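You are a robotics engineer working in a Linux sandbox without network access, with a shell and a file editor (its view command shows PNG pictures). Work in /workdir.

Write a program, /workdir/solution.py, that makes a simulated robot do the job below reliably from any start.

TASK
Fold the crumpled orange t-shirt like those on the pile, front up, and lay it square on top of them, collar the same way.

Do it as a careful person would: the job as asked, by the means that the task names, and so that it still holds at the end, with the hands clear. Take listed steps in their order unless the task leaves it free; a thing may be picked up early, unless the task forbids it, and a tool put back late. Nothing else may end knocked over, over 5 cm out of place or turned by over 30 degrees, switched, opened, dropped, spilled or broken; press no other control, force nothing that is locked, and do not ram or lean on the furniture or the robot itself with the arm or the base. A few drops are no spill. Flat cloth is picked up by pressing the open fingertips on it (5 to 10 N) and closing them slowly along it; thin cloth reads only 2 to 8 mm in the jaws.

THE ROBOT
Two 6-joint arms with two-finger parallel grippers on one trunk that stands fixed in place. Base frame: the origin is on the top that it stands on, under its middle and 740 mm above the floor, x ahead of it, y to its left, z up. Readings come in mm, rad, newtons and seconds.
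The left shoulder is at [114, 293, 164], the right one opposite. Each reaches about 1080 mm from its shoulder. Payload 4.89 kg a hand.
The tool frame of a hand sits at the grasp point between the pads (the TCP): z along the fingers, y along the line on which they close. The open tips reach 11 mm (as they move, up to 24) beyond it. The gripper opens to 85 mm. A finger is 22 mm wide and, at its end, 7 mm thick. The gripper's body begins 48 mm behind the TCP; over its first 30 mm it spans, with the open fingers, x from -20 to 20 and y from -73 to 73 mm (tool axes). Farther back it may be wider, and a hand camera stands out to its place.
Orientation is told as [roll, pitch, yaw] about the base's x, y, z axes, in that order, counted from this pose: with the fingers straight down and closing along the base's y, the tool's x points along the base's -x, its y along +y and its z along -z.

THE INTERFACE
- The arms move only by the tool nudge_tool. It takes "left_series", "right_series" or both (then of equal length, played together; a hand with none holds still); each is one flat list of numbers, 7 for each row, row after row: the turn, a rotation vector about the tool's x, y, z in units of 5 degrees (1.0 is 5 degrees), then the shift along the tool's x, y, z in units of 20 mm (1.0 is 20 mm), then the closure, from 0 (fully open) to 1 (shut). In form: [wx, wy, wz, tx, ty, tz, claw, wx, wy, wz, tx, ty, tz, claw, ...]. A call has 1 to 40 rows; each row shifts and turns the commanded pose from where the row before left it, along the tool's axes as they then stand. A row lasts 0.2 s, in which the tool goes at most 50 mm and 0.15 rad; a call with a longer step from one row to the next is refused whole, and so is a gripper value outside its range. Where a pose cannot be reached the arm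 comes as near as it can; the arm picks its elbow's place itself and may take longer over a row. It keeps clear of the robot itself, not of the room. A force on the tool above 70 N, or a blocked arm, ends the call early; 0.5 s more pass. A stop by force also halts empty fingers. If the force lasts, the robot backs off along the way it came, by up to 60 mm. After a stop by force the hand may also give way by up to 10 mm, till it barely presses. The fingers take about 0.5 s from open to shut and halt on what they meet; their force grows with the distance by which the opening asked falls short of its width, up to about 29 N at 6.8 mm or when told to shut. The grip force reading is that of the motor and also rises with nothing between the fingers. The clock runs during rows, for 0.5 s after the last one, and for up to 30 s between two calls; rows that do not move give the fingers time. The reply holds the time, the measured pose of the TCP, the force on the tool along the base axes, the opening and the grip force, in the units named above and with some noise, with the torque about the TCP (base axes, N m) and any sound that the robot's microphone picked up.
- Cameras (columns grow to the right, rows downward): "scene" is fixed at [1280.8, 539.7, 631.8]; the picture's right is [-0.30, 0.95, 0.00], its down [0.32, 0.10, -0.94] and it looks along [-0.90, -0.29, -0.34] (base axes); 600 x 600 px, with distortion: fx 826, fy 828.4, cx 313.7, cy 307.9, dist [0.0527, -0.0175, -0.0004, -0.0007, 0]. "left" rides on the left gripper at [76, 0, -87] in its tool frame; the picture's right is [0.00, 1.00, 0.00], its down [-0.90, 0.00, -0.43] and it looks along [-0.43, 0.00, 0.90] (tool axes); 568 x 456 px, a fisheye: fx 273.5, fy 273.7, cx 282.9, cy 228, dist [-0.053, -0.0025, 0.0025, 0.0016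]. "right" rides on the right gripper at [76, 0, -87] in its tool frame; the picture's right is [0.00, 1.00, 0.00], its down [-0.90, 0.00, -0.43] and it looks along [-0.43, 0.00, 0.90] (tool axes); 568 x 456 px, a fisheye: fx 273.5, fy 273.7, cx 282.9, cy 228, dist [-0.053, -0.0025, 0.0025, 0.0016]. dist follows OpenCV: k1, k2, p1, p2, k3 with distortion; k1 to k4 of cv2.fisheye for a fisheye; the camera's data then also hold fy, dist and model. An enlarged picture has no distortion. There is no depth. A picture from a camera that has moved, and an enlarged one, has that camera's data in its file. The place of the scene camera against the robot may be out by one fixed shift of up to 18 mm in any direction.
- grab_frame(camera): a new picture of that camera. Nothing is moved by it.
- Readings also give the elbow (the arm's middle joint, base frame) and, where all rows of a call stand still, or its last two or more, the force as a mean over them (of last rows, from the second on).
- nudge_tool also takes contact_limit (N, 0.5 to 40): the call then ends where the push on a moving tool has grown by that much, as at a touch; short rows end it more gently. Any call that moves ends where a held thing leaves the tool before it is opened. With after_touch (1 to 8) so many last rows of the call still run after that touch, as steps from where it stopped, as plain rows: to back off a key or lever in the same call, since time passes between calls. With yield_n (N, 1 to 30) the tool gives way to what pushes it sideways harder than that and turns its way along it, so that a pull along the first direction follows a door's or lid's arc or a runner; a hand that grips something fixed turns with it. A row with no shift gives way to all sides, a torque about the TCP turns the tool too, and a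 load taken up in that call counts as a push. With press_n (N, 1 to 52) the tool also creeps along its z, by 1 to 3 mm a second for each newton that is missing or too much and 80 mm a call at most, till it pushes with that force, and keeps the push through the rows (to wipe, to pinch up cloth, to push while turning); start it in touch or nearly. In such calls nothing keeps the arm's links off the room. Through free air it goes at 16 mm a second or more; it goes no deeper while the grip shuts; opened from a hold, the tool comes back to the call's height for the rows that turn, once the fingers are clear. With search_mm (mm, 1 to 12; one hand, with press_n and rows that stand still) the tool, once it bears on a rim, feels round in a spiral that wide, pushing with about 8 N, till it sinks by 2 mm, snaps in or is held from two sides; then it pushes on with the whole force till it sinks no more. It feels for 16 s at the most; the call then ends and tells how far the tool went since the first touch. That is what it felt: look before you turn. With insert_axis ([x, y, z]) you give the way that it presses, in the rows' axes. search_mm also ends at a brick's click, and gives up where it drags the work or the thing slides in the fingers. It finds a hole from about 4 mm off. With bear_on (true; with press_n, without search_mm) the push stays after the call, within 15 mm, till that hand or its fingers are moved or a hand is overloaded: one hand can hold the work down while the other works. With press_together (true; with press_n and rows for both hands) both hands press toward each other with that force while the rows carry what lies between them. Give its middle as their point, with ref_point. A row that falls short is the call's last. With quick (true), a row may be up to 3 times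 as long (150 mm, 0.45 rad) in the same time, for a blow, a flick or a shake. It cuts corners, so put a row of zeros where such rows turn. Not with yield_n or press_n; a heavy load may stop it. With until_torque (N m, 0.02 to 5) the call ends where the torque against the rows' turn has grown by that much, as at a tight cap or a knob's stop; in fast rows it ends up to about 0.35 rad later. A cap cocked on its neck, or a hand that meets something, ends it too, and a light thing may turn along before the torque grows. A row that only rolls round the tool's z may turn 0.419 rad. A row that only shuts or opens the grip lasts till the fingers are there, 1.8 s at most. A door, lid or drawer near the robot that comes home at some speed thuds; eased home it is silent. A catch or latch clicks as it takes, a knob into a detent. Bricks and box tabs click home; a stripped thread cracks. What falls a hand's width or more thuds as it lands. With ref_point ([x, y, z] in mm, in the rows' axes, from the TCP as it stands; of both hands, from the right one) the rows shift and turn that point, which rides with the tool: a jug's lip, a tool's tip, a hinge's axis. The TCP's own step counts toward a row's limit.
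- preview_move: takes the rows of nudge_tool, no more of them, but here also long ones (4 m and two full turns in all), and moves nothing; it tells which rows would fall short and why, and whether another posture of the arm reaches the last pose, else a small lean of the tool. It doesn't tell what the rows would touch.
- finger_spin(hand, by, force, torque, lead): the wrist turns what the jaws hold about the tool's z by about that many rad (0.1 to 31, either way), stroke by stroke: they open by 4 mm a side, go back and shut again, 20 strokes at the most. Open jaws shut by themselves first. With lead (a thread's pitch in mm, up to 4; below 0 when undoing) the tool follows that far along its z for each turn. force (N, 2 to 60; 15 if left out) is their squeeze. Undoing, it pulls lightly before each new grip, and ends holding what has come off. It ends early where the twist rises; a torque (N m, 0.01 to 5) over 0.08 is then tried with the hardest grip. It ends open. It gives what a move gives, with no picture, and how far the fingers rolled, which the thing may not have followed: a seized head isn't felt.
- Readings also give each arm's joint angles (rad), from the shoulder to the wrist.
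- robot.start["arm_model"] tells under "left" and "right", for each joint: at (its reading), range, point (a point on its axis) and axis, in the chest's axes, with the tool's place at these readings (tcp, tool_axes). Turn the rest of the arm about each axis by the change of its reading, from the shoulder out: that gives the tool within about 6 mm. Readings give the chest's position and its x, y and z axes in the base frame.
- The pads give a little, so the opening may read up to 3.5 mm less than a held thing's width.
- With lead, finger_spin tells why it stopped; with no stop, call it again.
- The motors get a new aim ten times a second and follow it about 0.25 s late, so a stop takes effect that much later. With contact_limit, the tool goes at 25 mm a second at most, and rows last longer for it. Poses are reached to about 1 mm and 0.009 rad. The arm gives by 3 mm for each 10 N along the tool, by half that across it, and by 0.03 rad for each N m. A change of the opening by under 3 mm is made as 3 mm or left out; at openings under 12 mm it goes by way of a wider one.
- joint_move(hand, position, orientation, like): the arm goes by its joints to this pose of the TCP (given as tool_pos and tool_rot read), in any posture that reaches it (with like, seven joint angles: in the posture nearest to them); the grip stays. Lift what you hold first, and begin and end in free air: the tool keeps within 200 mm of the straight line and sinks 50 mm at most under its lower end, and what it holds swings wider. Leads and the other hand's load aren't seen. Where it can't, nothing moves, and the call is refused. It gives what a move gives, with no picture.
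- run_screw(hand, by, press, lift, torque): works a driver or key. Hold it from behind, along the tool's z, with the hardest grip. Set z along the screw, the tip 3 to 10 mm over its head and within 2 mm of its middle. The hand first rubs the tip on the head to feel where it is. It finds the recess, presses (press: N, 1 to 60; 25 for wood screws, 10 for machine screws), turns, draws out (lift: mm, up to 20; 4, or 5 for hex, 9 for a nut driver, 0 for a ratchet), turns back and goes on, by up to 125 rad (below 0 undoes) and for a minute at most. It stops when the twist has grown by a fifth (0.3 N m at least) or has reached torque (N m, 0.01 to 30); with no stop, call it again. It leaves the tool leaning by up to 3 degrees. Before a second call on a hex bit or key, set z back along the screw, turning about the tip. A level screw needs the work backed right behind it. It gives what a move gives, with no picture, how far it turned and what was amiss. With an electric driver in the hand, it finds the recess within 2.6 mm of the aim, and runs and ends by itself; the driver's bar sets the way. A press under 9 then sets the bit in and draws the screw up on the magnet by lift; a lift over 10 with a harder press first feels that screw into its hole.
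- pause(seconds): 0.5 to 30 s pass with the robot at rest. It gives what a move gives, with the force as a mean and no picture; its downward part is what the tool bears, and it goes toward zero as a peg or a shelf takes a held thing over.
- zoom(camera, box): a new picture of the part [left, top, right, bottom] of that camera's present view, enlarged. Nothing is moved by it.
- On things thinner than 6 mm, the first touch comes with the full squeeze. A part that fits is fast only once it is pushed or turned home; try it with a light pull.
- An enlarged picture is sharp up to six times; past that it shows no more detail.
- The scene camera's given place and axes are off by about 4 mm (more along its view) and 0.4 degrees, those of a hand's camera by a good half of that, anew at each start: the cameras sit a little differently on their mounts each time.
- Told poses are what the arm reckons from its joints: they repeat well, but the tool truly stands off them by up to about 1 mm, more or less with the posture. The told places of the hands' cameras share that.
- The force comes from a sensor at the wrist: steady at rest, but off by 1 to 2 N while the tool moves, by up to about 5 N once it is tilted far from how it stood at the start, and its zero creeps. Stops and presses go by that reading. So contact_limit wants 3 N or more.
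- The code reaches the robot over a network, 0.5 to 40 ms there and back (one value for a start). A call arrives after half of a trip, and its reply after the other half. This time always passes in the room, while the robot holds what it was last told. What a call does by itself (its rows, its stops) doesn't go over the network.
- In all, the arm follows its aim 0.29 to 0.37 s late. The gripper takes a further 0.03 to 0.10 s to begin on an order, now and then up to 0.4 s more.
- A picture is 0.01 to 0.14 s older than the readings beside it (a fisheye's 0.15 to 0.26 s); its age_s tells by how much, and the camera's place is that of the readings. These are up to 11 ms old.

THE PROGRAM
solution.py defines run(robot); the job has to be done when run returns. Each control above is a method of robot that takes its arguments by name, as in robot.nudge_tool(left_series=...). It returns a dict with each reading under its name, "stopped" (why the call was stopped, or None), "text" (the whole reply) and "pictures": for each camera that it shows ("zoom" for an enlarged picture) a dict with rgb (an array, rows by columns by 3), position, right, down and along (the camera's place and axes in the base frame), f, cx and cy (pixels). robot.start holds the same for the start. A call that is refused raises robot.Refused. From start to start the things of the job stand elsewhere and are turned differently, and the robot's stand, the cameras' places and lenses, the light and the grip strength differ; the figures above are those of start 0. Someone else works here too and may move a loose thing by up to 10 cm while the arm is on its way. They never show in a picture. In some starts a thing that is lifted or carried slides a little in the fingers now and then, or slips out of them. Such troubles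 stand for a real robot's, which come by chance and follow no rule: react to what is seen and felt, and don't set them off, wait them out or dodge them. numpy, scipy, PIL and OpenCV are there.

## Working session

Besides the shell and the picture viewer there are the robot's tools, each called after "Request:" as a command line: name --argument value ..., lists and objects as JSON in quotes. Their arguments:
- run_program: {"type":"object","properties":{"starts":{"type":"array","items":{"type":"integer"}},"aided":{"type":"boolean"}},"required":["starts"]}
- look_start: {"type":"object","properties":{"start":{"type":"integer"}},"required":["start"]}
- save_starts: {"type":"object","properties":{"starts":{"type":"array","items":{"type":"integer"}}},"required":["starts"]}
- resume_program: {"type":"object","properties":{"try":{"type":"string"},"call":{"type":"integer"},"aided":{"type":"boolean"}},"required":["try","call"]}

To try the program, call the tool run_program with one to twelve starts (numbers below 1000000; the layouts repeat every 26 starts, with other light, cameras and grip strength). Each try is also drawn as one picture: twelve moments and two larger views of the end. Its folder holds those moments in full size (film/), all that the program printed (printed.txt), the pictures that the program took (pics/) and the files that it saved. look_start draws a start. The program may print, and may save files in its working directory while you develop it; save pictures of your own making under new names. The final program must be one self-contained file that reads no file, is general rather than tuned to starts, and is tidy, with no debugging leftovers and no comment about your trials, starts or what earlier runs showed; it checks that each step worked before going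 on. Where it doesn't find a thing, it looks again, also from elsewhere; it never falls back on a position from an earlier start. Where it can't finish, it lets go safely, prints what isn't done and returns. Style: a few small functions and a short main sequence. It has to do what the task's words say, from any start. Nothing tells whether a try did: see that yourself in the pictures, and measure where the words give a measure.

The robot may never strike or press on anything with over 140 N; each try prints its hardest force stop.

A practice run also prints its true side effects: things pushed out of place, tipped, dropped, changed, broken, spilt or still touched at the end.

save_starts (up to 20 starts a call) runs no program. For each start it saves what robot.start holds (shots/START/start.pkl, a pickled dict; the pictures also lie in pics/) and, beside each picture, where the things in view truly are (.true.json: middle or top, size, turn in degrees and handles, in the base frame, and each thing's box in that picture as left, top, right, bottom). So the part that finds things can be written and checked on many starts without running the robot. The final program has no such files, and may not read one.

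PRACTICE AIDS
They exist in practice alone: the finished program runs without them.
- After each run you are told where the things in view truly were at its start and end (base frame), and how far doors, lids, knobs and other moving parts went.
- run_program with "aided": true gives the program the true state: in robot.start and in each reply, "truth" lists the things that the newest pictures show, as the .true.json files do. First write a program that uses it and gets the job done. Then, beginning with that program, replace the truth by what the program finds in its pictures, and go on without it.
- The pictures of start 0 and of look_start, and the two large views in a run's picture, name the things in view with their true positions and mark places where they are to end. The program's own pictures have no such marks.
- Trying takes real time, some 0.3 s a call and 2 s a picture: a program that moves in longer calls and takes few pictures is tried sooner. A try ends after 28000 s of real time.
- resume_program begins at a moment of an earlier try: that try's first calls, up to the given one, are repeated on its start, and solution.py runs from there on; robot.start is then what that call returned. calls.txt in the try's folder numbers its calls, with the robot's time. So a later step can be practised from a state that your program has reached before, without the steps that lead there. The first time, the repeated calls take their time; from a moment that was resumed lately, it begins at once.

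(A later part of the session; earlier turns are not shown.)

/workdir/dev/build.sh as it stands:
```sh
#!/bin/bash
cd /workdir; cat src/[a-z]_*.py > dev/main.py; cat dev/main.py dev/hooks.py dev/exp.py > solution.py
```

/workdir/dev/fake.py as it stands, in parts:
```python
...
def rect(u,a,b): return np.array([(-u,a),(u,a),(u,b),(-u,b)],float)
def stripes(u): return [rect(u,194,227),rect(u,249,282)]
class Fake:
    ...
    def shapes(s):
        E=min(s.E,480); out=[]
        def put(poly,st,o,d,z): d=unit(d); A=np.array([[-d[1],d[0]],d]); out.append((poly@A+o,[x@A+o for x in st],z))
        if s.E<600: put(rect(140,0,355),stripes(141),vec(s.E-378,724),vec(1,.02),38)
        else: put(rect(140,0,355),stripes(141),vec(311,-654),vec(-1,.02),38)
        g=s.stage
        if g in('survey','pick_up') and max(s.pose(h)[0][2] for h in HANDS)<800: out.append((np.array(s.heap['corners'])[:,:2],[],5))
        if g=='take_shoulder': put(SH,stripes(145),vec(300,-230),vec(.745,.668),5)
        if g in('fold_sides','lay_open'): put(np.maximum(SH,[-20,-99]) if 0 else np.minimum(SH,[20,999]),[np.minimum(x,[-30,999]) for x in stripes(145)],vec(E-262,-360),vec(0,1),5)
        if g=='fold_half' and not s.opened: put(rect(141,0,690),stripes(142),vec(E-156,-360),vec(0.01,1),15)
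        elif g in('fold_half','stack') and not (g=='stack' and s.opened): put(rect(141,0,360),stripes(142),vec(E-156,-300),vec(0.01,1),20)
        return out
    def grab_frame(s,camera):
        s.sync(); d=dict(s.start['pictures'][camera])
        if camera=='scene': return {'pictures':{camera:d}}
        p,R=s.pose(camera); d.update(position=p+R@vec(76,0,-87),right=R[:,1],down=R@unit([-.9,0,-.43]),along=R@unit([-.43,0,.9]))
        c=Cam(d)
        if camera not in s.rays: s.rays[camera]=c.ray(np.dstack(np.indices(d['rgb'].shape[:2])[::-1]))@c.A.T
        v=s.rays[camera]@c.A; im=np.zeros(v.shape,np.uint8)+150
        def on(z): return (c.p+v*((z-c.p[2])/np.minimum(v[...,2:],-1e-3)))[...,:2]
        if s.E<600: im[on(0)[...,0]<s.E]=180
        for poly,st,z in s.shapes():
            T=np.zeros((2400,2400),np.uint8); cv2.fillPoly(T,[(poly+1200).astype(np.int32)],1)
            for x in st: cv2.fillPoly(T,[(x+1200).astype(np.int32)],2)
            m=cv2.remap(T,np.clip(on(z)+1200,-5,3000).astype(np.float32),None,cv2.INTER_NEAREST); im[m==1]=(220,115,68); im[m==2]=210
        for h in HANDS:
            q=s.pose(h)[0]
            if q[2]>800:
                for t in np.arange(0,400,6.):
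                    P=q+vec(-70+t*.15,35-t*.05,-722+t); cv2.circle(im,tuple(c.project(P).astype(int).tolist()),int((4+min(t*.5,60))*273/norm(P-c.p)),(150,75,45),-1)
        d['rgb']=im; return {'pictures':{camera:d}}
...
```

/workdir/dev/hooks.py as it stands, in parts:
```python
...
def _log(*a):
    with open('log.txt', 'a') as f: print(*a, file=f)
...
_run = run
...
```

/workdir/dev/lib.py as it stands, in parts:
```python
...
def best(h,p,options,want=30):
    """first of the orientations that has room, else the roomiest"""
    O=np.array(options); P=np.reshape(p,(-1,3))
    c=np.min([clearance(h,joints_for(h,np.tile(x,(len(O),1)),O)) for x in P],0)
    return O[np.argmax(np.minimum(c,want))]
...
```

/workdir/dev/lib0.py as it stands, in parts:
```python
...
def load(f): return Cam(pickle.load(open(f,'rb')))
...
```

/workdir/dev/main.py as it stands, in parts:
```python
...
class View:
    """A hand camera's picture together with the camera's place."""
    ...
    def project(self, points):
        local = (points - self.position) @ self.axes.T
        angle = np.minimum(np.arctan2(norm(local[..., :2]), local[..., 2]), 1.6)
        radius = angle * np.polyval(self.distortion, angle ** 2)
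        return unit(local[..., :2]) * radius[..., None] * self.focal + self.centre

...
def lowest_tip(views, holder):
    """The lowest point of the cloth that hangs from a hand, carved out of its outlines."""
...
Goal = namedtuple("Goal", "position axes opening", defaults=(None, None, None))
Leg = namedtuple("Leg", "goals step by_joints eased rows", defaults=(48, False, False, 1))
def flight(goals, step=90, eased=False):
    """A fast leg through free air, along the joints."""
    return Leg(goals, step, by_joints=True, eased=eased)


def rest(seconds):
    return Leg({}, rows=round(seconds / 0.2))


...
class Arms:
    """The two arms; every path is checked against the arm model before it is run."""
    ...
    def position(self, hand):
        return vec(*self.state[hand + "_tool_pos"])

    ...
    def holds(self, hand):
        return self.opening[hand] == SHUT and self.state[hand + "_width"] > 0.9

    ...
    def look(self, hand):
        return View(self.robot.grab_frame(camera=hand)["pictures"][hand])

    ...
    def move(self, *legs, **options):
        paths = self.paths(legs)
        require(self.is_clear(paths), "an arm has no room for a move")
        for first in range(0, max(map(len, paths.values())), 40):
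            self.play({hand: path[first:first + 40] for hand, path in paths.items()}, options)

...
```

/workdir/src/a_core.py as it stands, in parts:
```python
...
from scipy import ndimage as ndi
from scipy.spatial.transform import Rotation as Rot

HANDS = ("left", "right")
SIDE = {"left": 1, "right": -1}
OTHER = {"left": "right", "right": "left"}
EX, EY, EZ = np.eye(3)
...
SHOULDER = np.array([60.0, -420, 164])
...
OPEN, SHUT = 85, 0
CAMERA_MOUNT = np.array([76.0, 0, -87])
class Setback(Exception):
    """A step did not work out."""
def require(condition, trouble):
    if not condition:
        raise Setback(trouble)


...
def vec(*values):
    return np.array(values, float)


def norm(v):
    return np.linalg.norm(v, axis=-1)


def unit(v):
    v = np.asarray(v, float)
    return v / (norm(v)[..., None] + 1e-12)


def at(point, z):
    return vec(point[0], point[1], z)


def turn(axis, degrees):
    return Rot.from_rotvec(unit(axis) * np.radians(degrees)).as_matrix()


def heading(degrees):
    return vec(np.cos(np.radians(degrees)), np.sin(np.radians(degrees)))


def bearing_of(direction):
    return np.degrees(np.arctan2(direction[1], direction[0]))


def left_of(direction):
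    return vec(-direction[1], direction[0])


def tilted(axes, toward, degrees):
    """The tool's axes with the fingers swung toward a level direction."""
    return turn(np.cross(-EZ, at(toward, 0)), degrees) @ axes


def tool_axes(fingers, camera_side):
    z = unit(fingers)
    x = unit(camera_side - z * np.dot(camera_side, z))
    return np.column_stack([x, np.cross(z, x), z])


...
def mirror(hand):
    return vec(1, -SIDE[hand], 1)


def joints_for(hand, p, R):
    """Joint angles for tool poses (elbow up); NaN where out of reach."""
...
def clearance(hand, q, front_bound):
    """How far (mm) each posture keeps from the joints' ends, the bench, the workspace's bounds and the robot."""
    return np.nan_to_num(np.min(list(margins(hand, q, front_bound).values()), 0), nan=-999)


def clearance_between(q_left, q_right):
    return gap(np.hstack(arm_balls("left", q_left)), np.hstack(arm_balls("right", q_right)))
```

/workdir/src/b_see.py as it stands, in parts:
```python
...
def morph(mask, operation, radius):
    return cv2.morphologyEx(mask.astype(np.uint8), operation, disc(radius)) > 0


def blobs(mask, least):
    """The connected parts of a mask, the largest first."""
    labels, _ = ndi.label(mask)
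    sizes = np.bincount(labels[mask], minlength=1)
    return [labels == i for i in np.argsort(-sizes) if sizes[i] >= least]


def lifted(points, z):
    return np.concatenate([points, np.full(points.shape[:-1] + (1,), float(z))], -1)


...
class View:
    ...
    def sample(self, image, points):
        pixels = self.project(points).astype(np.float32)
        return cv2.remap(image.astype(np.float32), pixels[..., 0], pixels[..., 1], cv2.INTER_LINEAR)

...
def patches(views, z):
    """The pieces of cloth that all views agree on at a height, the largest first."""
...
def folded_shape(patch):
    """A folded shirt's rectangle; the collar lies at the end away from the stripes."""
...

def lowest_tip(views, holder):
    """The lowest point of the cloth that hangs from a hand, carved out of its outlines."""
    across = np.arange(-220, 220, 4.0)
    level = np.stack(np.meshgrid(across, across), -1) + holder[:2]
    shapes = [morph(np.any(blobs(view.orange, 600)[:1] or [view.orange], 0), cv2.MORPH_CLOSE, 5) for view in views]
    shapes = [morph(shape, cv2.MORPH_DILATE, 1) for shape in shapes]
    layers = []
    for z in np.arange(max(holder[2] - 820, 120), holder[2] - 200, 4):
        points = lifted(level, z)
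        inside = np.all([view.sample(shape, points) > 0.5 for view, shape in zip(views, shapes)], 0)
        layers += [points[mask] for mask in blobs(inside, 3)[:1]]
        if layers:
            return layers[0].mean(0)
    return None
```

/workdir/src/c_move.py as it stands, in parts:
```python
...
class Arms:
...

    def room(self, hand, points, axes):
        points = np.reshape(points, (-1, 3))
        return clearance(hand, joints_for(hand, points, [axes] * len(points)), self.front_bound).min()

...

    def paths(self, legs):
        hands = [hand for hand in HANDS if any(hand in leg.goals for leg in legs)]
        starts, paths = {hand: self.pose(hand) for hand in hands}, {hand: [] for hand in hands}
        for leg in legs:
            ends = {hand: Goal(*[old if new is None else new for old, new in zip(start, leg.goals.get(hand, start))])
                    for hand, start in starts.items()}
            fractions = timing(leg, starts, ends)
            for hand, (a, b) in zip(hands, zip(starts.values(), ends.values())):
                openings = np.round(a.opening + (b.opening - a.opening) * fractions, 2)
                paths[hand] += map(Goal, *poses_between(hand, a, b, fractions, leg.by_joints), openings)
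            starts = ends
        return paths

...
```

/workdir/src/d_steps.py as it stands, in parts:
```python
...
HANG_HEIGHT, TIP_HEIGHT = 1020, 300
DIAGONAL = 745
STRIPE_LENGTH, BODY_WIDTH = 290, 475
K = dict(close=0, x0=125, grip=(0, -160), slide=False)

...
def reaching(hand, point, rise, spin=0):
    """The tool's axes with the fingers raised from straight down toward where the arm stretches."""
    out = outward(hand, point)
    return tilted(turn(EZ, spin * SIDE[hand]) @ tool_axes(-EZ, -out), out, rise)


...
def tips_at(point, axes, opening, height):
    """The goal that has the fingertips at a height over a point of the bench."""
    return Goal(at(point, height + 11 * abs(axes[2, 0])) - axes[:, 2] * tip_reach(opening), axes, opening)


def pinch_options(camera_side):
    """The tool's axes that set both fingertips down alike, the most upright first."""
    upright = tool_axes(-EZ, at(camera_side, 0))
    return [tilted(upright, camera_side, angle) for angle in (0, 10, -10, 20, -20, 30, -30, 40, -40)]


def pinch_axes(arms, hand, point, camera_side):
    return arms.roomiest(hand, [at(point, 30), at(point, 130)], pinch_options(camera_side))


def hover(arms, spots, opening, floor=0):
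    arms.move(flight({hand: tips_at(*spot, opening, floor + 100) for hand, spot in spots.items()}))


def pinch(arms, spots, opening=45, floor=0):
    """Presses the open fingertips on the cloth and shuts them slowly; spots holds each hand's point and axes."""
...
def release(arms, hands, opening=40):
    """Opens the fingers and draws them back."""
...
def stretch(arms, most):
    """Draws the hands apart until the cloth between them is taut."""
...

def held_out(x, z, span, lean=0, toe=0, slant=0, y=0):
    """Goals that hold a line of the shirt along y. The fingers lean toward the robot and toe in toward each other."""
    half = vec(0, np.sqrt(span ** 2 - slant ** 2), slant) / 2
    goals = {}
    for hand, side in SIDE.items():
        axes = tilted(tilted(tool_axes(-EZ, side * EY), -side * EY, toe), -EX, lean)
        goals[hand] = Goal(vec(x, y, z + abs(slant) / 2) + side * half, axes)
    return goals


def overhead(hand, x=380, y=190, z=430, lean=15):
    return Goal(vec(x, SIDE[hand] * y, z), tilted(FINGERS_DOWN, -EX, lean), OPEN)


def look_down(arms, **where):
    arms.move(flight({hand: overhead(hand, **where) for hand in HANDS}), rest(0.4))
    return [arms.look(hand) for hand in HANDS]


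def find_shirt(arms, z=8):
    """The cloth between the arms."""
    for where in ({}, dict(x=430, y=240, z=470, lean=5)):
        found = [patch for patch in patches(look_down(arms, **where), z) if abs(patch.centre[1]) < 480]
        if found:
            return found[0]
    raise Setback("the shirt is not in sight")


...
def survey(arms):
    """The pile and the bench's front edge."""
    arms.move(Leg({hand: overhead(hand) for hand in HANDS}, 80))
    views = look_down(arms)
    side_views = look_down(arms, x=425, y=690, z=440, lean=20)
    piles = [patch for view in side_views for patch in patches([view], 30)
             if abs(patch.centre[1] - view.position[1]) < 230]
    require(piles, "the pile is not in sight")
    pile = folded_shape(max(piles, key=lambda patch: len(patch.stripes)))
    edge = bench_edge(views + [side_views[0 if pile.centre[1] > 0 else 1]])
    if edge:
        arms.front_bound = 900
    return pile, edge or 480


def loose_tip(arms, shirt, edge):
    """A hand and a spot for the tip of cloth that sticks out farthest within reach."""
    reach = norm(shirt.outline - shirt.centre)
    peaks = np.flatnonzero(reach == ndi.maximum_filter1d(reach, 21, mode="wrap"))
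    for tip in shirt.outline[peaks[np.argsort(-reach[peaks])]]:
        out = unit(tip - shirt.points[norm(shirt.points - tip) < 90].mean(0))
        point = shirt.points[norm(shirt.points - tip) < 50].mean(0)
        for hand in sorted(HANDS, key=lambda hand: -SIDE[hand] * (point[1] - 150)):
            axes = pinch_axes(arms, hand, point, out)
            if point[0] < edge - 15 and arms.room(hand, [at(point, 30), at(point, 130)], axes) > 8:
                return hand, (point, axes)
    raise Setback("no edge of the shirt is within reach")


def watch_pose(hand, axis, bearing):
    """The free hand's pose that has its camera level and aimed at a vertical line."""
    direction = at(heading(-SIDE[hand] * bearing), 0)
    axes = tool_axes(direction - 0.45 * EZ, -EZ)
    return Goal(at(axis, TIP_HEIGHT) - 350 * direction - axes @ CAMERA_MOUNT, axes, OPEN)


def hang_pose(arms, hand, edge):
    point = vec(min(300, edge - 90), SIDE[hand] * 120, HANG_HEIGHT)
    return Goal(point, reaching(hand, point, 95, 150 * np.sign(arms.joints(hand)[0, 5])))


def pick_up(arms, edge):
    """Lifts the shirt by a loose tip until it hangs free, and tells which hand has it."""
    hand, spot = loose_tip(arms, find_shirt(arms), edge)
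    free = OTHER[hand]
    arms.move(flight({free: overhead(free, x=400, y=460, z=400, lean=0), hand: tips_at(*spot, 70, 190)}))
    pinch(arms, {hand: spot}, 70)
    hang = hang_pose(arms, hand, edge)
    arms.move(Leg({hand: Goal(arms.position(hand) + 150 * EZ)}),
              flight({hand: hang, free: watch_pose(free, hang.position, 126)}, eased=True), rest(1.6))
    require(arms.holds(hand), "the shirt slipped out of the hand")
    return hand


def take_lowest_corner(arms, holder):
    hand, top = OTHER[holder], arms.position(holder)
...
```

View /workdir/view/a.png

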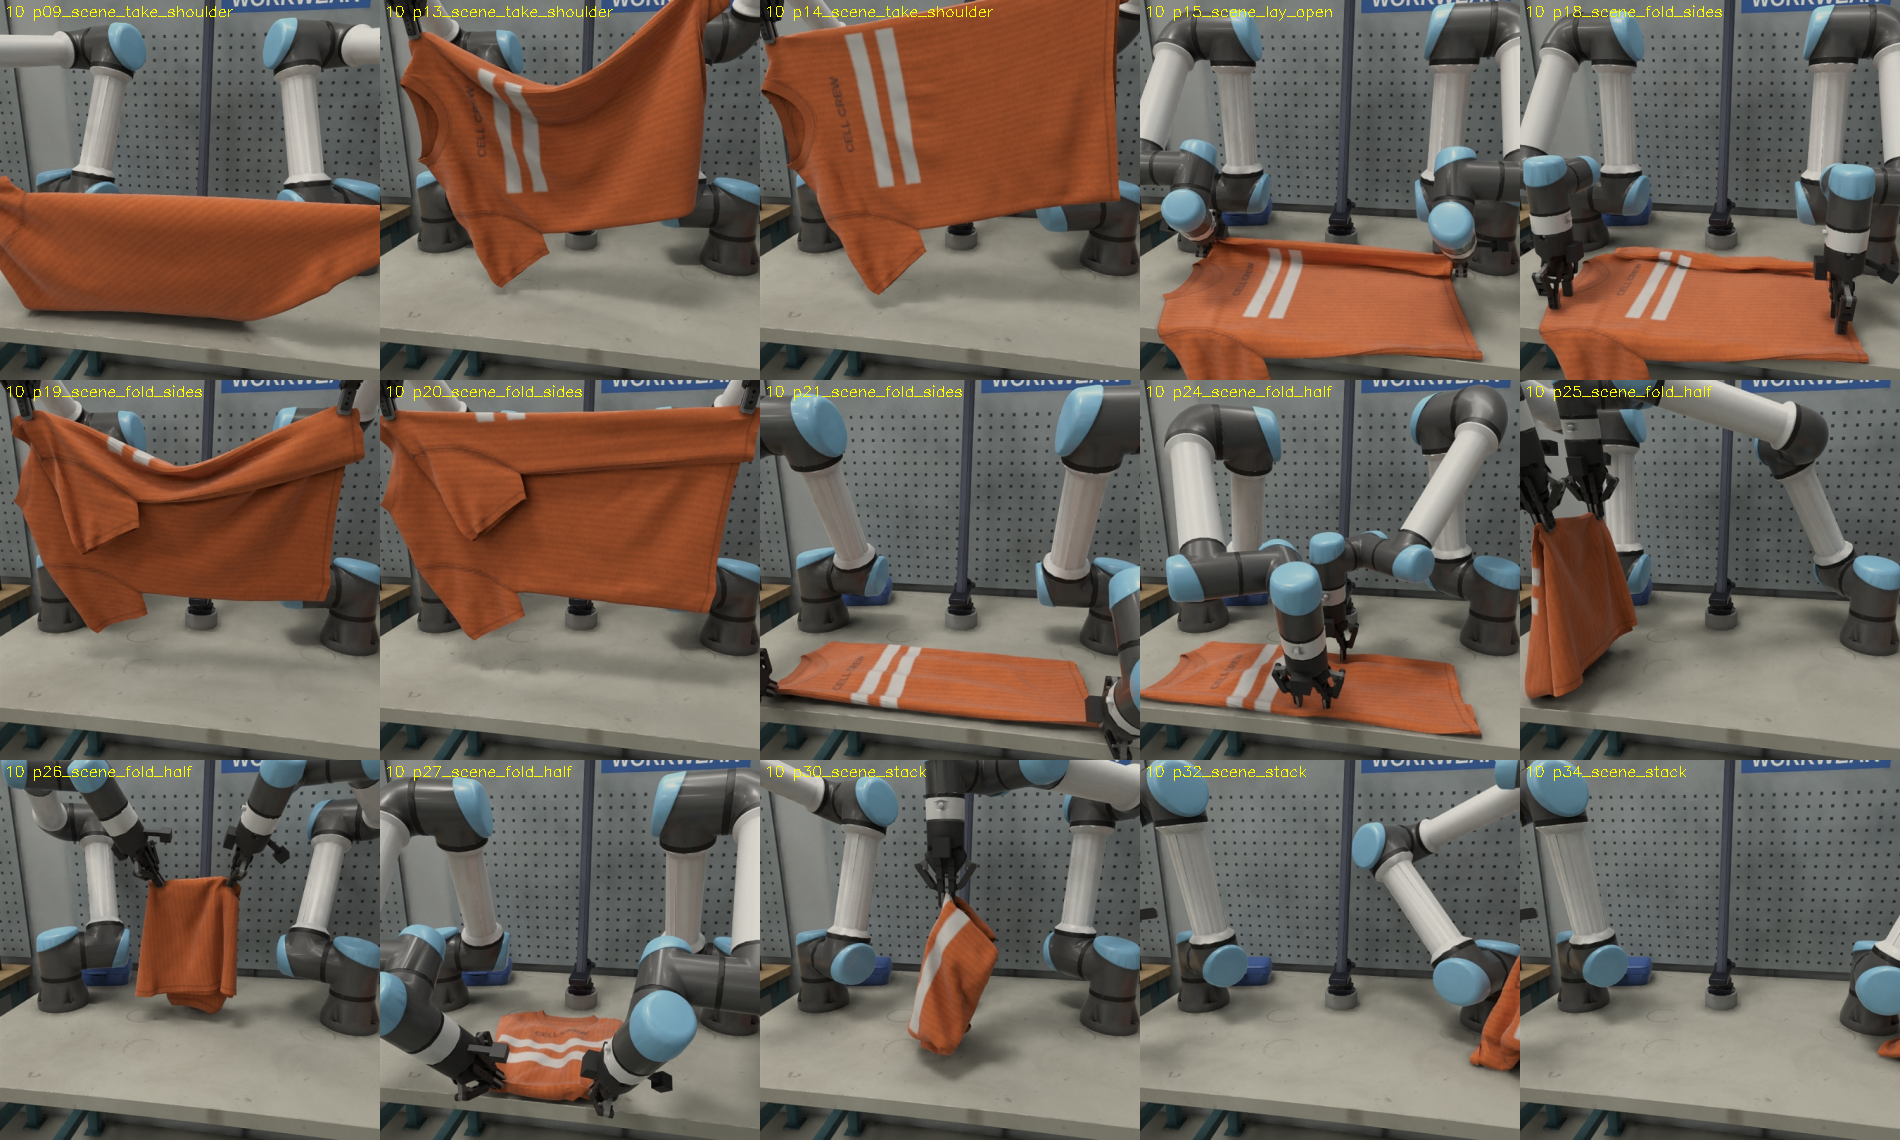

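```bash
cd /workdir && cat > /tmp/tip.py <<'E'
import sys,glob,pickle; sys.path.insert(0,'/workdir/dev')
from main import *
np.set_printoptions(suppress=True,precision=0,linewidth=200)
ims=[]
for r in sorted(glob.glob('runs/010_*')):
    D=[pickle.load(open(f,'rb')) for f in sorted(glob.glob(r+'/p0[678]*lowest*'))]
    V=[View(d) for d in D]; top=max([p for p,_ in D[0]['tcp'].values()],key=lambda p:p[2])
    T=[min(np.array(d['truth']['own_corners']),key=lambda p:p[2]) if d['truth'] else np.zeros(3) for d in D]
    e=lowest_tip(V[1:],top)
    print(r[-9:],*T,'err12',e-T[2], 'cams',V[1].position,V[2].position)
    if len(ims)<12:
      for v,t in zip(V,T):
        im=v.rgb[:,:,::-1].copy(); cv2.circle(im,tuple(v.project(t).astype(int).tolist()),3,(0,255,0),-1); cv2.circle(im,tuple(v.project(e).astype(int).tolist()),3,(255,0,0),-1); ims.append(cv2.resize(im,None,fx=.56,fy=.56,interpolation=cv2.INTER_AREA))
cv2.imwrite('view/a.png',np.vstack([np.hstack(ims[i:i+6]) for i in (0,6)]))
E
python /tmp/tip.py
```

```text
10_start1 [ 183. -123.  282.] [ 215. -170.  278.] [ 218. -154.  276.] err12 [ 3. -1.  8.] cams [352. 223. 300.] [135.  96. 218.]
0_start10 [ 182. -162.  278.] [ 232. -195.  272.] [ 236. -183.  271.] err12 [ 0. -7.  5.] cams [346. 224. 300.] [145.  78. 214.]
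start1005 [220. -76. 284.] [ 218. -127.  281.] [ 226. -103.  281.] err12 [2. 4. 3.] cams [347. 224. 300.] [ 86.  65. 213.]
start1006 [224. -74. 278.] [ 213. -130.  276.] [ 221. -100.  276.] err12 [4. 6. 4.] cams [345. 228. 300.] [118.  87. 207.]
start1008 [204. -81. 281.] [ 216. -120.  278.] [230. -99. 277.] err12 [-3.  6.  3.] cams [353. 225. 299.] [ 83.  72. 214.]
start1013 [ 212. -185.  262.] [ 260. -192.  258.] [ 268. -182.  256.] err12 [-5. -1.  7.] cams [346. 225. 300.] [158.  52. 201.]
0_start17 [ 200. -135.  279.] [ 223. -163.  277.] [ 239. -142.  275.] err12 [-5. 13.  5.] cams [348. 226. 300.] [132.  74. 210.]
0_start18 [219. -59. 287.] [ 205. -105.  285.] [223. -72. 285.] err12 [-2.  4.  3.] cams [348. 227. 300.] [ 76.  71. 213.]
0_start20 [185. -95. 282.] [ 201. -135.  279.] [ 213. -113.  277.] err12 [3. 8. 7.] cams [349. 227. 300.] [ 75.  61. 214.]
0_start26 [ 203. -102.  279.] [ 229. -144.  276.] [ 235. -121.  274.] err12 [3. 4. 6.] cams [350. 225. 300.] [ 97.  65. 208.]
0_start27 [206. -76. 289.] [ 202. -123.  285.] [232. -87. 283.] err12 [-13.   6.   5.] cams [346. 223. 300.] [ 75.  66. 216.]
10_start8 [214. -76. 281.] [ 217. -140.  279.] [ 225. -100.  278.] err12 [ 5. -1.  6.] cams [348. 227. 301.] [ 90.  72. 214.]
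```

View /workdir/view/a.png

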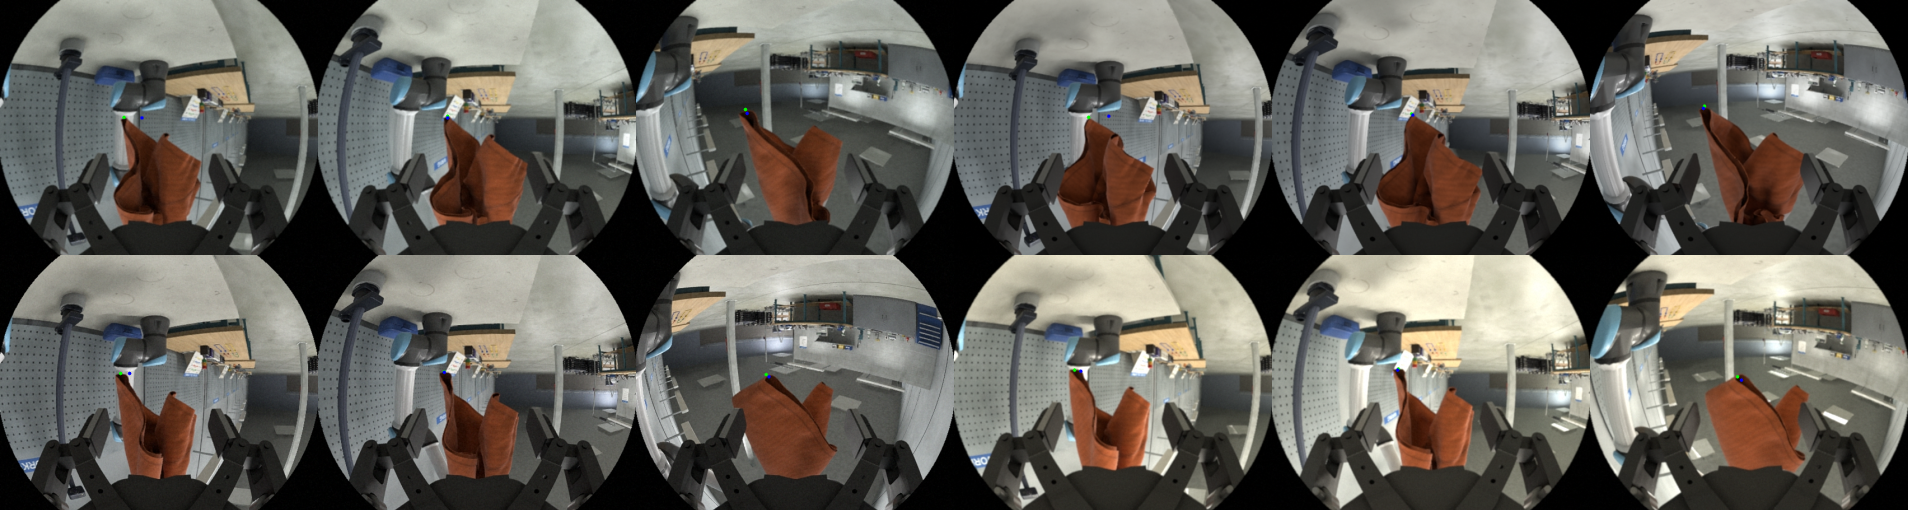

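```bash
cd /workdir && cp -r src /tmp/src010 && python - <<'E'
import re
p='src/b_see.py'; s=open(p).read()
i=s.index('def lowest_tip')
s=s[:i]+'''def lowest_corner(views, holder):
    """A point just above the lowest tip of the cloth that hangs from a hand, carved out of its outlines."""
    across = np.arange(-220, 220, 4.0)
    level = np.stack(np.meshgrid(across, across), -1) + holder[:2]
    shapes = [morph(np.any(blobs(view.orange, 600)[:1] or [view.orange], 0), cv2.MORPH_CLOSE, 5) for view in views]
    shapes = [morph(shape, cv2.MORPH_DILATE, 1) for shape in shapes]

    def sections(z):
        points = lifted(level, z)
        inside = np.all([view.sample(shape, points) > 0.5 for view, shape in zip(views, shapes)], 0)
        return [points[mask] for mask in blobs(inside, 3)]

    for z in np.arange(max(holder[2] - 820, 120), holder[2] - 200, 4):
        for tip in sections(z):
            near = [point for part in sections(z + 20) for point in part[norm(part - tip.mean(0)) < 45]]
            if near:
                return np.mean(near, 0)
    raise Setback("the hanging shirt is not in sight")


'''
open(p,'w').write(s)

p='src/d_steps.py'; s=open(p).read()
s=s.replace('''STRIPE_LENGTH, BODY_WIDTH = 290, 475
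K = dict(close=0, x0=125, grip=(0, -160), slide=False)''','''BODY_WIDTH = 465
PILE_HEIGHT = 39
K = dict(h=285, lift=22, rho=122, lean=0, w=50, inset=20)''')
i=s.index('def loose_tip')
s=s[:i]+'''def loose_tip(arms, shirt, edge):
    """A hand and a spot for the tip of cloth that sticks out farthest within reach."""
    reach = norm(shirt.outline - shirt.centre)
    peaks = np.flatnonzero(reach == ndi.maximum_filter1d(reach, 21, mode="wrap"))
    for tip in shirt.outline[peaks[np.argsort(-reach[peaks])]]:
        out = unit(tip - shirt.points[norm(shirt.points - tip) < 90].mean(0))
        point = shirt.points[norm(shirt.points - tip) < 50].mean(0)
        for hand, camera_side in product(HANDS, (out, -out)):
            axes = pinch_axes(arms, hand, point, camera_side)
            if point[0] < edge - 15 and arms.room(hand, [at(point, 30), at(point, 130)], axes) > 8:
                return hand, (point, axes)
    raise Setback("no edge of the shirt is within reach")


def watch_pose(hand, axis, bearing):
    """The free hand's pose that has its camera level and aimed at a vertical line."""
    direction = at(heading(-SIDE[hand] * bearing), 0)
    axes = tool_axes(direction - 0.45 * EZ, -EZ)
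    return Goal(at(axis, TIP_HEIGHT) - 350 * direction - axes @ CAMERA_MOUNT, axes, OPEN)


def pick_up(arms, edge):
    """Pinches a loose tip of the shirt, and tells which hand has it."""
    hand, spot = loose_tip(arms, find_shirt(arms), edge)
    free = OTHER[hand]
    arms.move(flight({free: overhead(free, x=400, y=460, z=400, lean=0), hand: tips_at(*spot, 70, 190)}))
    pinch(arms, {hand: spot}, 70)
    arms.move(Leg({hand: Goal(arms.position(hand) + 150 * EZ)}))
    return hand


def hang(arms, hand, edge):
    """Lifts the shirt until it hangs free and still."""
    point = vec(min(300, edge - 90), SIDE[hand] * 120, HANG_HEIGHT)
    goal = Goal(point, reaching(hand, point, 95, 150 * np.sign(arms.joints(hand)[0, 5])))
    arms.move(flight({hand: goal}, eased=True), flight({OTHER[hand]: watch_pose(OTHER[hand], point, 126)}), rest(1.2))
    require(arms.holds(hand), "the shirt slipped out of the hand")


def reach_for_corner(arms, hand, top):
    views = []
    for bearing in (126, 98):
        arms.move(flight({hand: watch_pose(hand, top, bearing)}), rest(0.2))
        views.append(arms.look(hand))
    point = lowest_corner(views, top)
    options = [turn(EZ, swing * SIDE[hand]) @ reaching(hand, point, rise)
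               for rise in (100, 85, 70) for swing in (0, 15, -15, 30, -30, 45, -45)]
    axes = max(options, key=lambda a: min(arms.room(hand, [point, point - 110 * a[:, 2] - 45 * EZ], a), 25))
    arms.move(flight({hand: Goal(point - 110 * axes[:, 2] - 45 * EZ, axes)}), rest(0.4))
    point = lowest_corner([views[-1], arms.look(hand)], top)
    arms.move(Leg({hand: Goal(point - 30 * axes[:, 2] - 45 * EZ)}, 40), Leg({hand: Goal(point)}, 30))
    arms.move(Leg({hand: Goal(point + 3 * EZ, None, SHUT)}), Leg({hand: Goal(point + 9 * EZ)}, rows=2))


def take_lowest_corner(arms, holder):
    hand = OTHER[holder]
    for _ in range(3):
        reach_for_corner(arms, hand, arms.position(holder))
        if arms.holds(hand):
            return
        arms.move(Leg({hand: Goal(arms.position(hand) - 110 * arms.axes(hand)[:, 2] - 45 * EZ, None, OPEN)}))
    raise Setback("the fingers did not catch the hanging corner")


def spread_diagonal(arms, edge):
    """Takes the lowest corner, hand after hand, until the shirt is held by two opposite ones."""
    holder = pick_up(arms, edge)
    for _ in range(4):
        hang(arms, holder, edge)
        take_lowest_corner(arms, holder)
        span = arms.span()
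        arms.move(flight(held_out(300, 620, span - 100, 10, 15), 80), Leg(held_out(300, 620, span + 10, 10, 15)))
        if stretch(arms, 110) > DIAGONAL:
            return
        arms.move(Leg({holder: Goal(opening=OPEN)}, rows=3), flight({holder: overhead(holder, x=400, y=520, z=500, lean=0)}))
        holder = OTHER[holder]
    raise Setback("the shirt does not come untangled")


def take_shoulder(arms, edge):
    """Lays the shoulders down; the left hand changes over from its sleeve to the other shoulder."""
    span = arms.span() - 4
    slope = dict(span=span, toe=15, slant=-0.45 * span, y=50)
    arms.move(Leg(held_out(160, 300, lean=40, **slope)), rest(0.4), Leg(held_out(min(edge - 40, 400), 50, **slope), 35))
    sleeve = arms.position("left")
    release(arms, ["left"])
    arms.move(flight({"left": overhead("left", x=340, y=130, z=400)}), rest(0.4))
    shirt = between_arms(patches([arms.look("left")], 5))
    require(shirt, "the shirt is not in sight")
    rim = shirt.points[shirt.points[:, 0] < shirt.points[:, 0].min() + 60]
    require(np.ptp(rim[:, 1]) > 220, "the shirt is held the wrong way round")
    point = shirt.end(vec(300, sleeve[1] - 0.63 * span), -EX[:2]) + 24 * EX[:2]
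    pinch(arms, {"left": (point, pinch_axes(arms, "left", point, -EX[:2]))})


def lift_side(arms, span):
    arms.move(Leg({hand: Goal(at(arms.position(hand), max(200, arms.position(hand)[2]))) for hand in HANDS}),
              flight(held_out(330, 610, span, 0, 10), 70))
    return stretch(arms, 150) - 3


def lay_open(arms, edge, span):
    """Lays the shirt toward the robot, so that its free side lies flat along the bench's edge."""
    edge, inner = min(edge, 465), 135
    low = BODY_WIDTH - 35 - (edge - 25 - inner)
    arms.move(Leg(held_out(edge + 70, 560, span, -15)), Leg(held_out(edge + 60, 410, span)),
              Leg(held_out(inner, low, span, 58, -15), 35), Leg(held_out(inner + 50, 65, span - 10, 55, -15), 35))
    release(arms, HANDS)


def side_line(shirt, inset):
    """The ends of the line that runs at a distance inside the side that lies flat."""
    outer = shirt.end(shirt.centre - 100 * EY[:2], EX[:2])
    hem = shirt.end(outer - 70 * EX[:2], -EY[:2])
    side = np.array([shirt.end(hem + distance * EY[:2], EX[:2], 3) for distance in range(50, 330, 20)])
    slope, offset = np.polyfit(side[:, 1], side[:, 0], 1)
    up, through = unit(vec(slope, 1)), vec(offset - inset, 0)
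    return {"left": shirt.end(through, up, 3) - 22 * up, "right": shirt.end(through, -up, 3) + 20 * up}


def pinch_line(arms, ends, cameras=None):
    def room(pair):
        joints = [joints_for(hand, [at(ends[hand], z) for z in (30, 130)], [axes] * 2) for hand, axes in zip(HANDS, pair)]
        each = [clearance(hand, q, arms.front_bound) for hand, q in zip(HANDS, joints)]
        return min(np.min(each), np.nan_to_num(clearance_between(*joints)).min(), 28)

    options = [pinch_options(unit(ends[hand] - ends[OTHER[hand]]) if cameras is None else cameras) for hand in HANDS]
    pairs = sorted(product(*options), key=lambda pair: pair[0][2, 2] + pair[1][2, 2])
    pinch(arms, {hand: (ends[hand], axes) for hand, axes in zip(HANDS, max(pairs, key=room))})


def take_fold_line(arms, edge, width):
    """Turns the shirt over from side to side until its front is up, and pinches the first fold line."""
    span = 570
    for _ in range(3):
        lay_open(arms, edge, lift_side(arms, span))
        shirt = find_shirt(arms)
        front_up = len(shirt.stripes) > 250
        pinch_line(arms, side_line(shirt, (BODY_WIDTH - width) / 2 if front_up else 28))
        if front_up:
            return
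        span = arms.span() + 15
    raise Setback("the shirt's front does not show")


def fold_sides(arms, edge, width):
    """Hangs the shirt from one fold line and lays it down in a zigzag, with both sides under it."""
    span = lift_side(arms, arms.span() + 15)
    inner = np.clip(edge - 15 - width, 115, 150)
    arms.move(Leg(held_out(inner + 270, width + 270, span, 0, 0)), Leg(held_out(inner + 120, width + 120, span, 35, -10), 35),
              Leg(held_out(inner, width, span, 60, -15), 35), Leg(held_out(inner + 100, width - 80, span, 45, -10), 35),
              Leg(held_out(inner + width, 32, span, 40, 0), 35))
    release(arms, HANDS)


def fold_half(arms, length):
    """Lifts the strip along the cross fold and lays it down again with the hem's part under it."""
    strip = find_shirt(arms, 15)
    shape = folded_shape(strip)
    up, out = shape.collar, -left_of(shape.collar)
    middle = shape.centre + up * (shape.length / 2 - length)
    pinch_line(arms, {"left": strip.end(middle, out) - 25 * out, "right": strip.end(middle, -out) + 25 * out}, -out)
    start = {hand: arms.pose(hand) for hand in HANDS}

    def shifted(ahead, z, lean=0):
        return {hand: Goal(at(pose.position[:2] + ahead * up, z), tilted(pose.axes, up, lean))
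                for hand, pose in start.items()}

    height = K["h"]
    arms.move(Leg(shifted(20, 70), 30), Leg(shifted(height - 35, height, 10), 40))
    arms.move(Leg(shifted(2 * height - shape.length, 40, 35), 35))
    release(arms, HANDS)


def corners_of(shape):
    return shape.centre + np.array([[1, 1], [1, -1], [-1, -1], [-1, 1]]) @ [
        shape.collar * shape.length / 2, left_of(shape.collar) * shape.width / 2]


def rotated(offsets, degrees):
    return offsets @ turn(EZ, degrees)[:2, :2].T


def towing_path(shape, grip, pile, foot):
    """The places and turns of a grip that tows a folded shirt, like a cart, round an arm's foot onto the pile."""
    arm = grip - shape.centre
    swing = (bearing_of(pile.collar) - bearing_of(shape.collar) + 180) % 360 - 180
    first, last = unit(arm), rotated(unit(arm), swing)
    behind = K["rho"] ** 2 / norm(arm)
    start, end = shape.centre - behind * first, pile.centre - behind * last
    rim = np.linspace(corners_of(shape), np.roll(corners_of(shape), 1, 0), 12)[1:-1].reshape(-1, 2) - grip
    t = np.linspace(0, 1, 37)

    def plan(a, b):
        axle = CubicHermiteSpline([0, 1], [start, end], norm(end - start) * np.array([a * first, b * last]))
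        ahead = unit(axle(t, 1))
        places = axle(t) + (behind + norm(arm)) * ahead
        turns = (bearing_of(ahead.T) - bearing_of(first) + 180) % 360 - 180
        swept = np.array([place + rotated(rim, angle) for place, angle in zip(places, turns)])
        steering = np.degrees(np.arccos((unit(np.diff(places, axis=0)) * ahead[1:]).sum(1).min()))
        cost = swept[..., 0].max() + 10 * max(0, 80 - norm(swept - foot).min()) + 10 * max(0, steering - 40)
        return cost, places, turns

    return min((plan(a, b) for a, b in product(np.arange(0.5, 1.7, 0.1), repeat=2)), key=lambda p: p[0])[1:]


def stack(arms, pile):
    packet = find_shirt(arms, 20)
    shape = folded_shape(packet)
    hand = "left" if pile.centre[1] > 0 else "right"
    out = -left_of(shape.collar)
    grip = packet.end(shape.centre + SIDE[hand] * 80 * shape.collar, out) - K["inset"] * out
    places, turns = towing_path(shape, grip, pile, (SHOULDER * mirror(hand))[:2])
    axes = tool_axes(-EZ, at(SIDE[hand] * shape.collar, 0))
    outline = corners_of(pile).astype(np.float32)
    legs = []
    for place, angle in zip(places, turns):
        height = np.interp(cv2.pointPolygonTest(outline, tuple(place), True), [-170, -70], [12, PILE_HEIGHT + K["lift"]])
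        legs.append(Leg({hand: tips_at(place, turn(EZ, angle) @ tilted(axes, -out, K["lean"]), SHUT, height)}, 25))
    free = OTHER[hand]
    arms.move(flight({hand: tips_at(grip, axes, K["w"], 150), free: overhead(free, x=400, y=250, z=430)}))
    pinch(arms, {hand: (grip, axes)}, K["w"], 3)
    for i in range(0, 37, 6):
        arms.move(*legs[i:i + 6])
        if i == 12:
            arms.move(flight({free: Goal(vec(560, SIDE[hand] * 150, 380), tool_axes(vec(-0.5, SIDE[hand], -0.2), EZ))}), rest(0.2))
        if i == 24:
            arms.move(flight({free: Goal(vec(500, SIDE[hand] * 400, 400), tool_axes(vec(-0.2, SIDE[hand], -0.3), EZ))}), rest(0.2))
        if i >= 12:
            arms.look(free)
    arms.move(Leg({hand: tips_at(places[-1], arms.axes(hand), SHUT, PILE_HEIGHT + 10)}))
    release(arms, [hand])
    arms.move(flight({free: overhead(free), hand: overhead(hand, x=425, y=690, z=480, lean=20)}), rest(0.4))
    arms.look(hand)


def run(robot):
    arms = Arms(robot)
    pile, edge = survey(arms)
    spread_diagonal(arms, edge)
    take_shoulder(arms, edge)
    take_fold_line(arms, edge, 283)
    fold_sides(arms, edge, 283)
    fold_half(arms, 350)
    stack(arms, pile)
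'''
s=s.replace('''def find_shirt(arms, z=8):
    """The cloth between the arms."""
    for where in ({}, dict(x=430, y=240, z=470, lean=5)):
        found = [patch for patch in patches(look_down(arms, **where), z) if abs(patch.centre[1]) < 480]
        if found:
            return found[0]
''','''def between_arms(found):
    return next((patch for patch in found if abs(patch.centre[1]) < 480), None)


def find_shirt(arms, z=8):
    for where in ({}, dict(x=430, y=240, z=470, lean=5)):
        shirt = between_arms(patches(look_down(arms, **where), z))
        if shirt:
            return shirt
''')
s=re.sub(r'def hover.*?\n\n\n','',s,flags=re.S,count=1)
open(p,'w').write(s)
p='src/a_core.py'; s=open(p).read()
s=s.replace('from scipy.spatial','from scipy.interpolate import CubicHermiteSpline\nfrom scipy.spatial'); open(p,'w').write(s)

p='dev/fake.py'; s=open(p).read()
a=s.index("        if g in('survey'"); b=s.index("        return out\n    def grab")
s=s[:a]+'''        inner=np.clip(E-298,115,150)
        if g in('survey','pick_up') and max(s.pose(h)[0][2] for h in HANDS)<800: out.append((np.array(s.heap['corners'])[:,:2],[],5))
        if g=='take_shoulder': put(SH,stripes(145),vec(215,120),vec(.97,-.24),5)
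        if g in('fold_sides','lay_open'): put(np.maximum(SH,[-20,-99]),[np.maximum(x,[30,-99]) for x in stripes(145)]*(s.opened>2),vec(min(E,465)-257,340),vec(0,-1),5)
        if g=='fold_half' and not s.opened: put(rect(141,0,665),stripes(142),vec(inner+141,345),vec(0.01,-1),15)
        elif g in('fold_half','stack') and not (g=='stack' and s.opened): put(rect(141,0,355),stripes(142),vec(inner+141,255),vec(0.01,-1),20)
'''+s[b:]
s=s.replace("P=q+vec(-70+t*.15,35-t*.05,-722+t)","P=q+vec(-70+t*.15,-np.sign(q[1])*(35-t*.05),-742+t)")
open(p,'w').write(s)
E
cat > dev/exp.py <<'E'
STAGES = 'survey pick_up take_lowest_corner take_shoulder lay_open fold_sides fold_half stack'.split()
TRACED = 'lowest_corner loose_tip stretch side_line folded_shape bench_edge'.split()
FILM = 'take_shoulder lay_open fold_sides fold_half'.split()
PLAN = [1008, 26, 18, 10, 14, 1015, 1, 8, 17, 27, 1006, 11]
def experiment(robot, k):
    i = PLAN.index(k) if k in PLAN else 0
    K.update(h=(285, 260, 305)[i % 3], lean=(0, 35)[i % 2])
    _log(K)
    _run(robot)
E
bash dev/build.sh; python dev/fake.py 26 10 1 8 11 19 4
```

```text
26 410 take_shoulder END 56.8   !! an arm has no room for a move ('left', 'upper', 0, '19/24', array([135. , 315.1, 180. ]), array([ 0.1, -0.3,  2.3,  1. ,  1.7, -1.5])) ('right', 'upper', 0, '19/24', array([ 135. , -315.1,  180. ]), array([ 0.1, -0.3,  2.3,  1. ,  1.7, -1.5])) ('between', np.float64(385.3474367883848))
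10 465 fold_half END 117.2   !! an arm has no room for a move ('left', 'foot', -44, '12/13', array([178.1, 124.3,  40. ]), array([ 0.2, -0.4,  3. ,  2.7,  1. , -2.9])) ('right', 'table', 39, '12/13', array([408.2, 126.3,  40. ]), array([ 0.9,  0.8,  1.2,  1.5,  1.9, -2.1])) ('between', np.float64(44.98972340331963))
1 465 fold_half END 117.4   !! an arm has no room for a move ('left', 'foot', -44, '12/13', array([178.1, 124.3,  40. ]), array([ 0.2, -0.4,  3. ,  2.7,  1. , -2.9])) ('right', 'table', 39, '12/13', array([408.2, 126.3,  40. ]), array([ 0.9,  0.8,  1.2,  1.5,  1.9, -2.1])) ('between', np.float64(44.98972340331963))
8 410 take_shoulder END 56.2   !! an arm has no room for a move ('left', 'upper', 0, '19/24', array([135. , 315.1, 180. ]), array([ 0.1, -0.3,  2.3,  1. ,  1.7, -1.5])) ('right', 'upper', 0, '19/24', array([ 135. , -315.1,  180. ]), array([ 0.1, -0.3,  2.3,  1. ,  1.7, -1.5])) ('between', np.float64(385.3474367883848))
11 685 fold_sides END 104.8   !! an arm has no room for a move ('left', 'front', -15, '6/7', array([471.6, 316. , 118. ]), array([-0.1,  0.3,  1.7,  1.4,  1.6, -1.6])) ('right', 'front', -15, '6/7', array([ 471.6, -316. ,  118. ]), array([-0.1,  0.3,  1.7,  1.4,  1.6, -1.6])) ('between', np.float64(432.3889889282574))
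19 365 pick_up END 9.2   !! an arm has no room for a move ('left', 'table', 58, '5/6', array([ 167.9, -142.8,   20.5]), array([1.1, 0.5, 1.9, 2.4, 1.6, 2.5])) ('between', np.float64(-19.34020964543346))
4 315 take_lowest_corner END 22.0   !! an arm has no room for a move ('right', 'back', -10, '2/3', array([ 257.3, -117.1,  333.6]), array([-0.2, -0.7,  2.2,  0.9,  0.6, -2.3])) ('between', np.float64(452.36778578729206))
```

```bash
cd /workdir && python - <<'E'
import re
p='src/c_move.py'; s=open(p).read()
a=s.index('    def room(self'); b=s.index('    def paths(self')
s=s[:a]+'''    def room(self, hand, points, axes, alone=False):
        points = np.reshape(points, (-1, 3))
        joints = {hand: joints_for(hand, points, [axes] * len(points)), OTHER[hand]: self.joints(OTHER[hand])}
        apart = np.inf if alone else np.nan_to_num(clearance_between(joints["left"], joints["right"])).min()
        return min(clearance(hand, joints[hand], self.front_bound).min(), apart)

    def roomiest(self, hand, points, options, enough=25, alone=False):
        """The first of the tool's orientations that leaves enough room at all points, or else the best."""
        rooms = []
        for axes in options:
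            rooms.append(self.room(hand, points, axes, alone))
            if rooms[-1] >= enough:
                break
        return options[np.argmax(rooms)]

'''+s[b:]
open(p,'w').write(s)
p='src/d_steps.py'; s=open(p).read()
a=s.index('def held_out'); b=s.index('def overhead')
s=s[:a]+'@@@'+s[b:]
s=s.replace('held_out(','held_out(arms, ')
s=s.replace('@@@','''def held_out(arms, x, z, span, lean=0, toe=0, slant=0, y=0):
    """Goals that hold a line of the shirt along y. The fingers lean toward the robot and toe in toward each other."""
    half = vec(0, np.sqrt(span ** 2 - slant ** 2), slant) / 2
    changes = sorted(product(range(-24, 25, 8), repeat=2), key=norm)
    goals = {}
    for hand, side in SIDE.items():
        point = vec(x, y, z + abs(slant) / 2) + side * half
        options = [tilted(tilted(tool_axes(-EZ, side * EY), -side * EY, toe + a), -EX, lean + b) for a, b in changes]
        goals[hand] = Goal(point, arms.roomiest(hand, point, options, 15, alone=True))
    return goals


''')
s=s.replace('''        for hand, camera_side in product(HANDS, (out, -out)):
            axes = pinch_axes(arms, hand, point, camera_side)
            if point[0] < edge - 15 and arms.room(hand, [at(point, 30), at(point, 130)], axes) > 8:
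                return hand, (point, axes)
''','''        options = pinch_options(out) + pinch_options(-out)
        for hand, axes in product(HANDS, options):
            if point[0] < edge - 15 and arms.room(hand, column(point), axes, alone=True) > 8:
                return hand, point, options
''')
s=s.replace('''    hand, spot = loose_tip(arms, find_shirt(arms), edge)
    free = OTHER[hand]
    arms.move(flight({free: overhead(free, x=400, y=460, z=400, lean=0), hand: tips_at(*spot, 70, 190)}))
    pinch(arms, {hand: spot}, 70)
''','''    hand, point, options = loose_tip(arms, find_shirt(arms), edge)
    arms.move(flight({OTHER[hand]: overhead(OTHER[hand], x=450, y=400, z=400, lean=0)}))
    axes = arms.roomiest(hand, column(point), options)
    arms.move(flight({hand: tips_at(point, axes, 70, 190)}))
    pinch(arms, {hand: (point, axes)}, 70)
''')
s=s.replace('''def pinch_axes(arms, hand, point, camera_side):
    return arms.roomiest(hand, [at(point, 30), at(point, 130)], pinch_options(camera_side))
''','''def column(point):
    return [at(point, 30), at(point, 130)]


def pinch_axes(arms, hand, point, camera_side):
    return arms.roomiest(hand, column(point), pinch_options(camera_side))
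''')
s=s.replace('[at(ends[hand], z) for z in (30, 130)]','column(ends[hand])')
s=s.replace('up, out = shape.collar, -left_of(shape.collar)','up, out = -shape.collar, left_of(shape.collar)')
s=s.replace('vec(min(300, edge - 90),','vec(np.clip(edge - 90, 260, 300),')
s=s.replace('min(arms.room(hand, [point, point - 110 * a[:, 2] - 45 * EZ], a), 25)','min(arms.room(hand, [point, point - 110 * a[:, 2] - 45 * EZ], a), 25)')
s=s.replace('return pile, edge or 480','return pile, edge or 420')
open(p,'w').write(s)
E
bash dev/build.sh; python dev/fake.py 26 10 1 8 11 19 4 | cut -c1-420
```

```text
26 410 stack END 135.2   !! an arm has no room for a move ('right', 'joint', -10, '5/7', array([560., 150., 380.]), array([0.3, 0.5, 1.2, 1.1, 0.2, 1. ])) ('between', np.float64(356.1538955358338))
10 465 stack END 135.6   !! an arm has no room for a move ('right', 'joint', -10, '5/7', array([560., 150., 380.]), array([0.3, 0.5, 1.2, 1.1, 0.2, 1. ])) ('between', np.float64(346.94213102285437))
1 465 stack END 135.6   !! an arm has no room for a move ('right', 'joint', -10, '5/7', array([560., 150., 380.]), array([0.3, 0.5, 1.2, 1.1, 0.2, 1. ])) ('between', np.float64(320.01636801680877))
8 410 stack END 134.6   !! an arm has no room for a move ('right', 'joint', -10, '5/7', array([560., 150., 380.]), array([0.3, 0.5, 1.2, 1.1, 0.2, 1. ])) ('between', np.float64(356.1538955358338))
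11 685 stack END 135.8   !! an arm has no room for a move ('left', 'front', -55, '5/7', array([ 560., -150.,  380.]), array([0.3, 0.5, 1.2, 1.1, 0.2, 1. ])) ('between', np.float64(307.77218060396075))
19 365 stack END 133.8   !! an arm has no room for a move ('right', 'joint', -10, '5/7', array([560., 150., 380.]), array([0.3, 0.5, 1.2, 1.1, 0.2, 1. ])) ('between', np.float64(324.0827240554994))
4 315 stack END 137.0   !! an arm has no room for a move ('right', 'joint', -10, '5/7', array([560., 150., 380.]), array([0.3, 0.5, 1.2, 1.1, 0.2, 1. ])) ('between', np.float64(280.547302827754))
```

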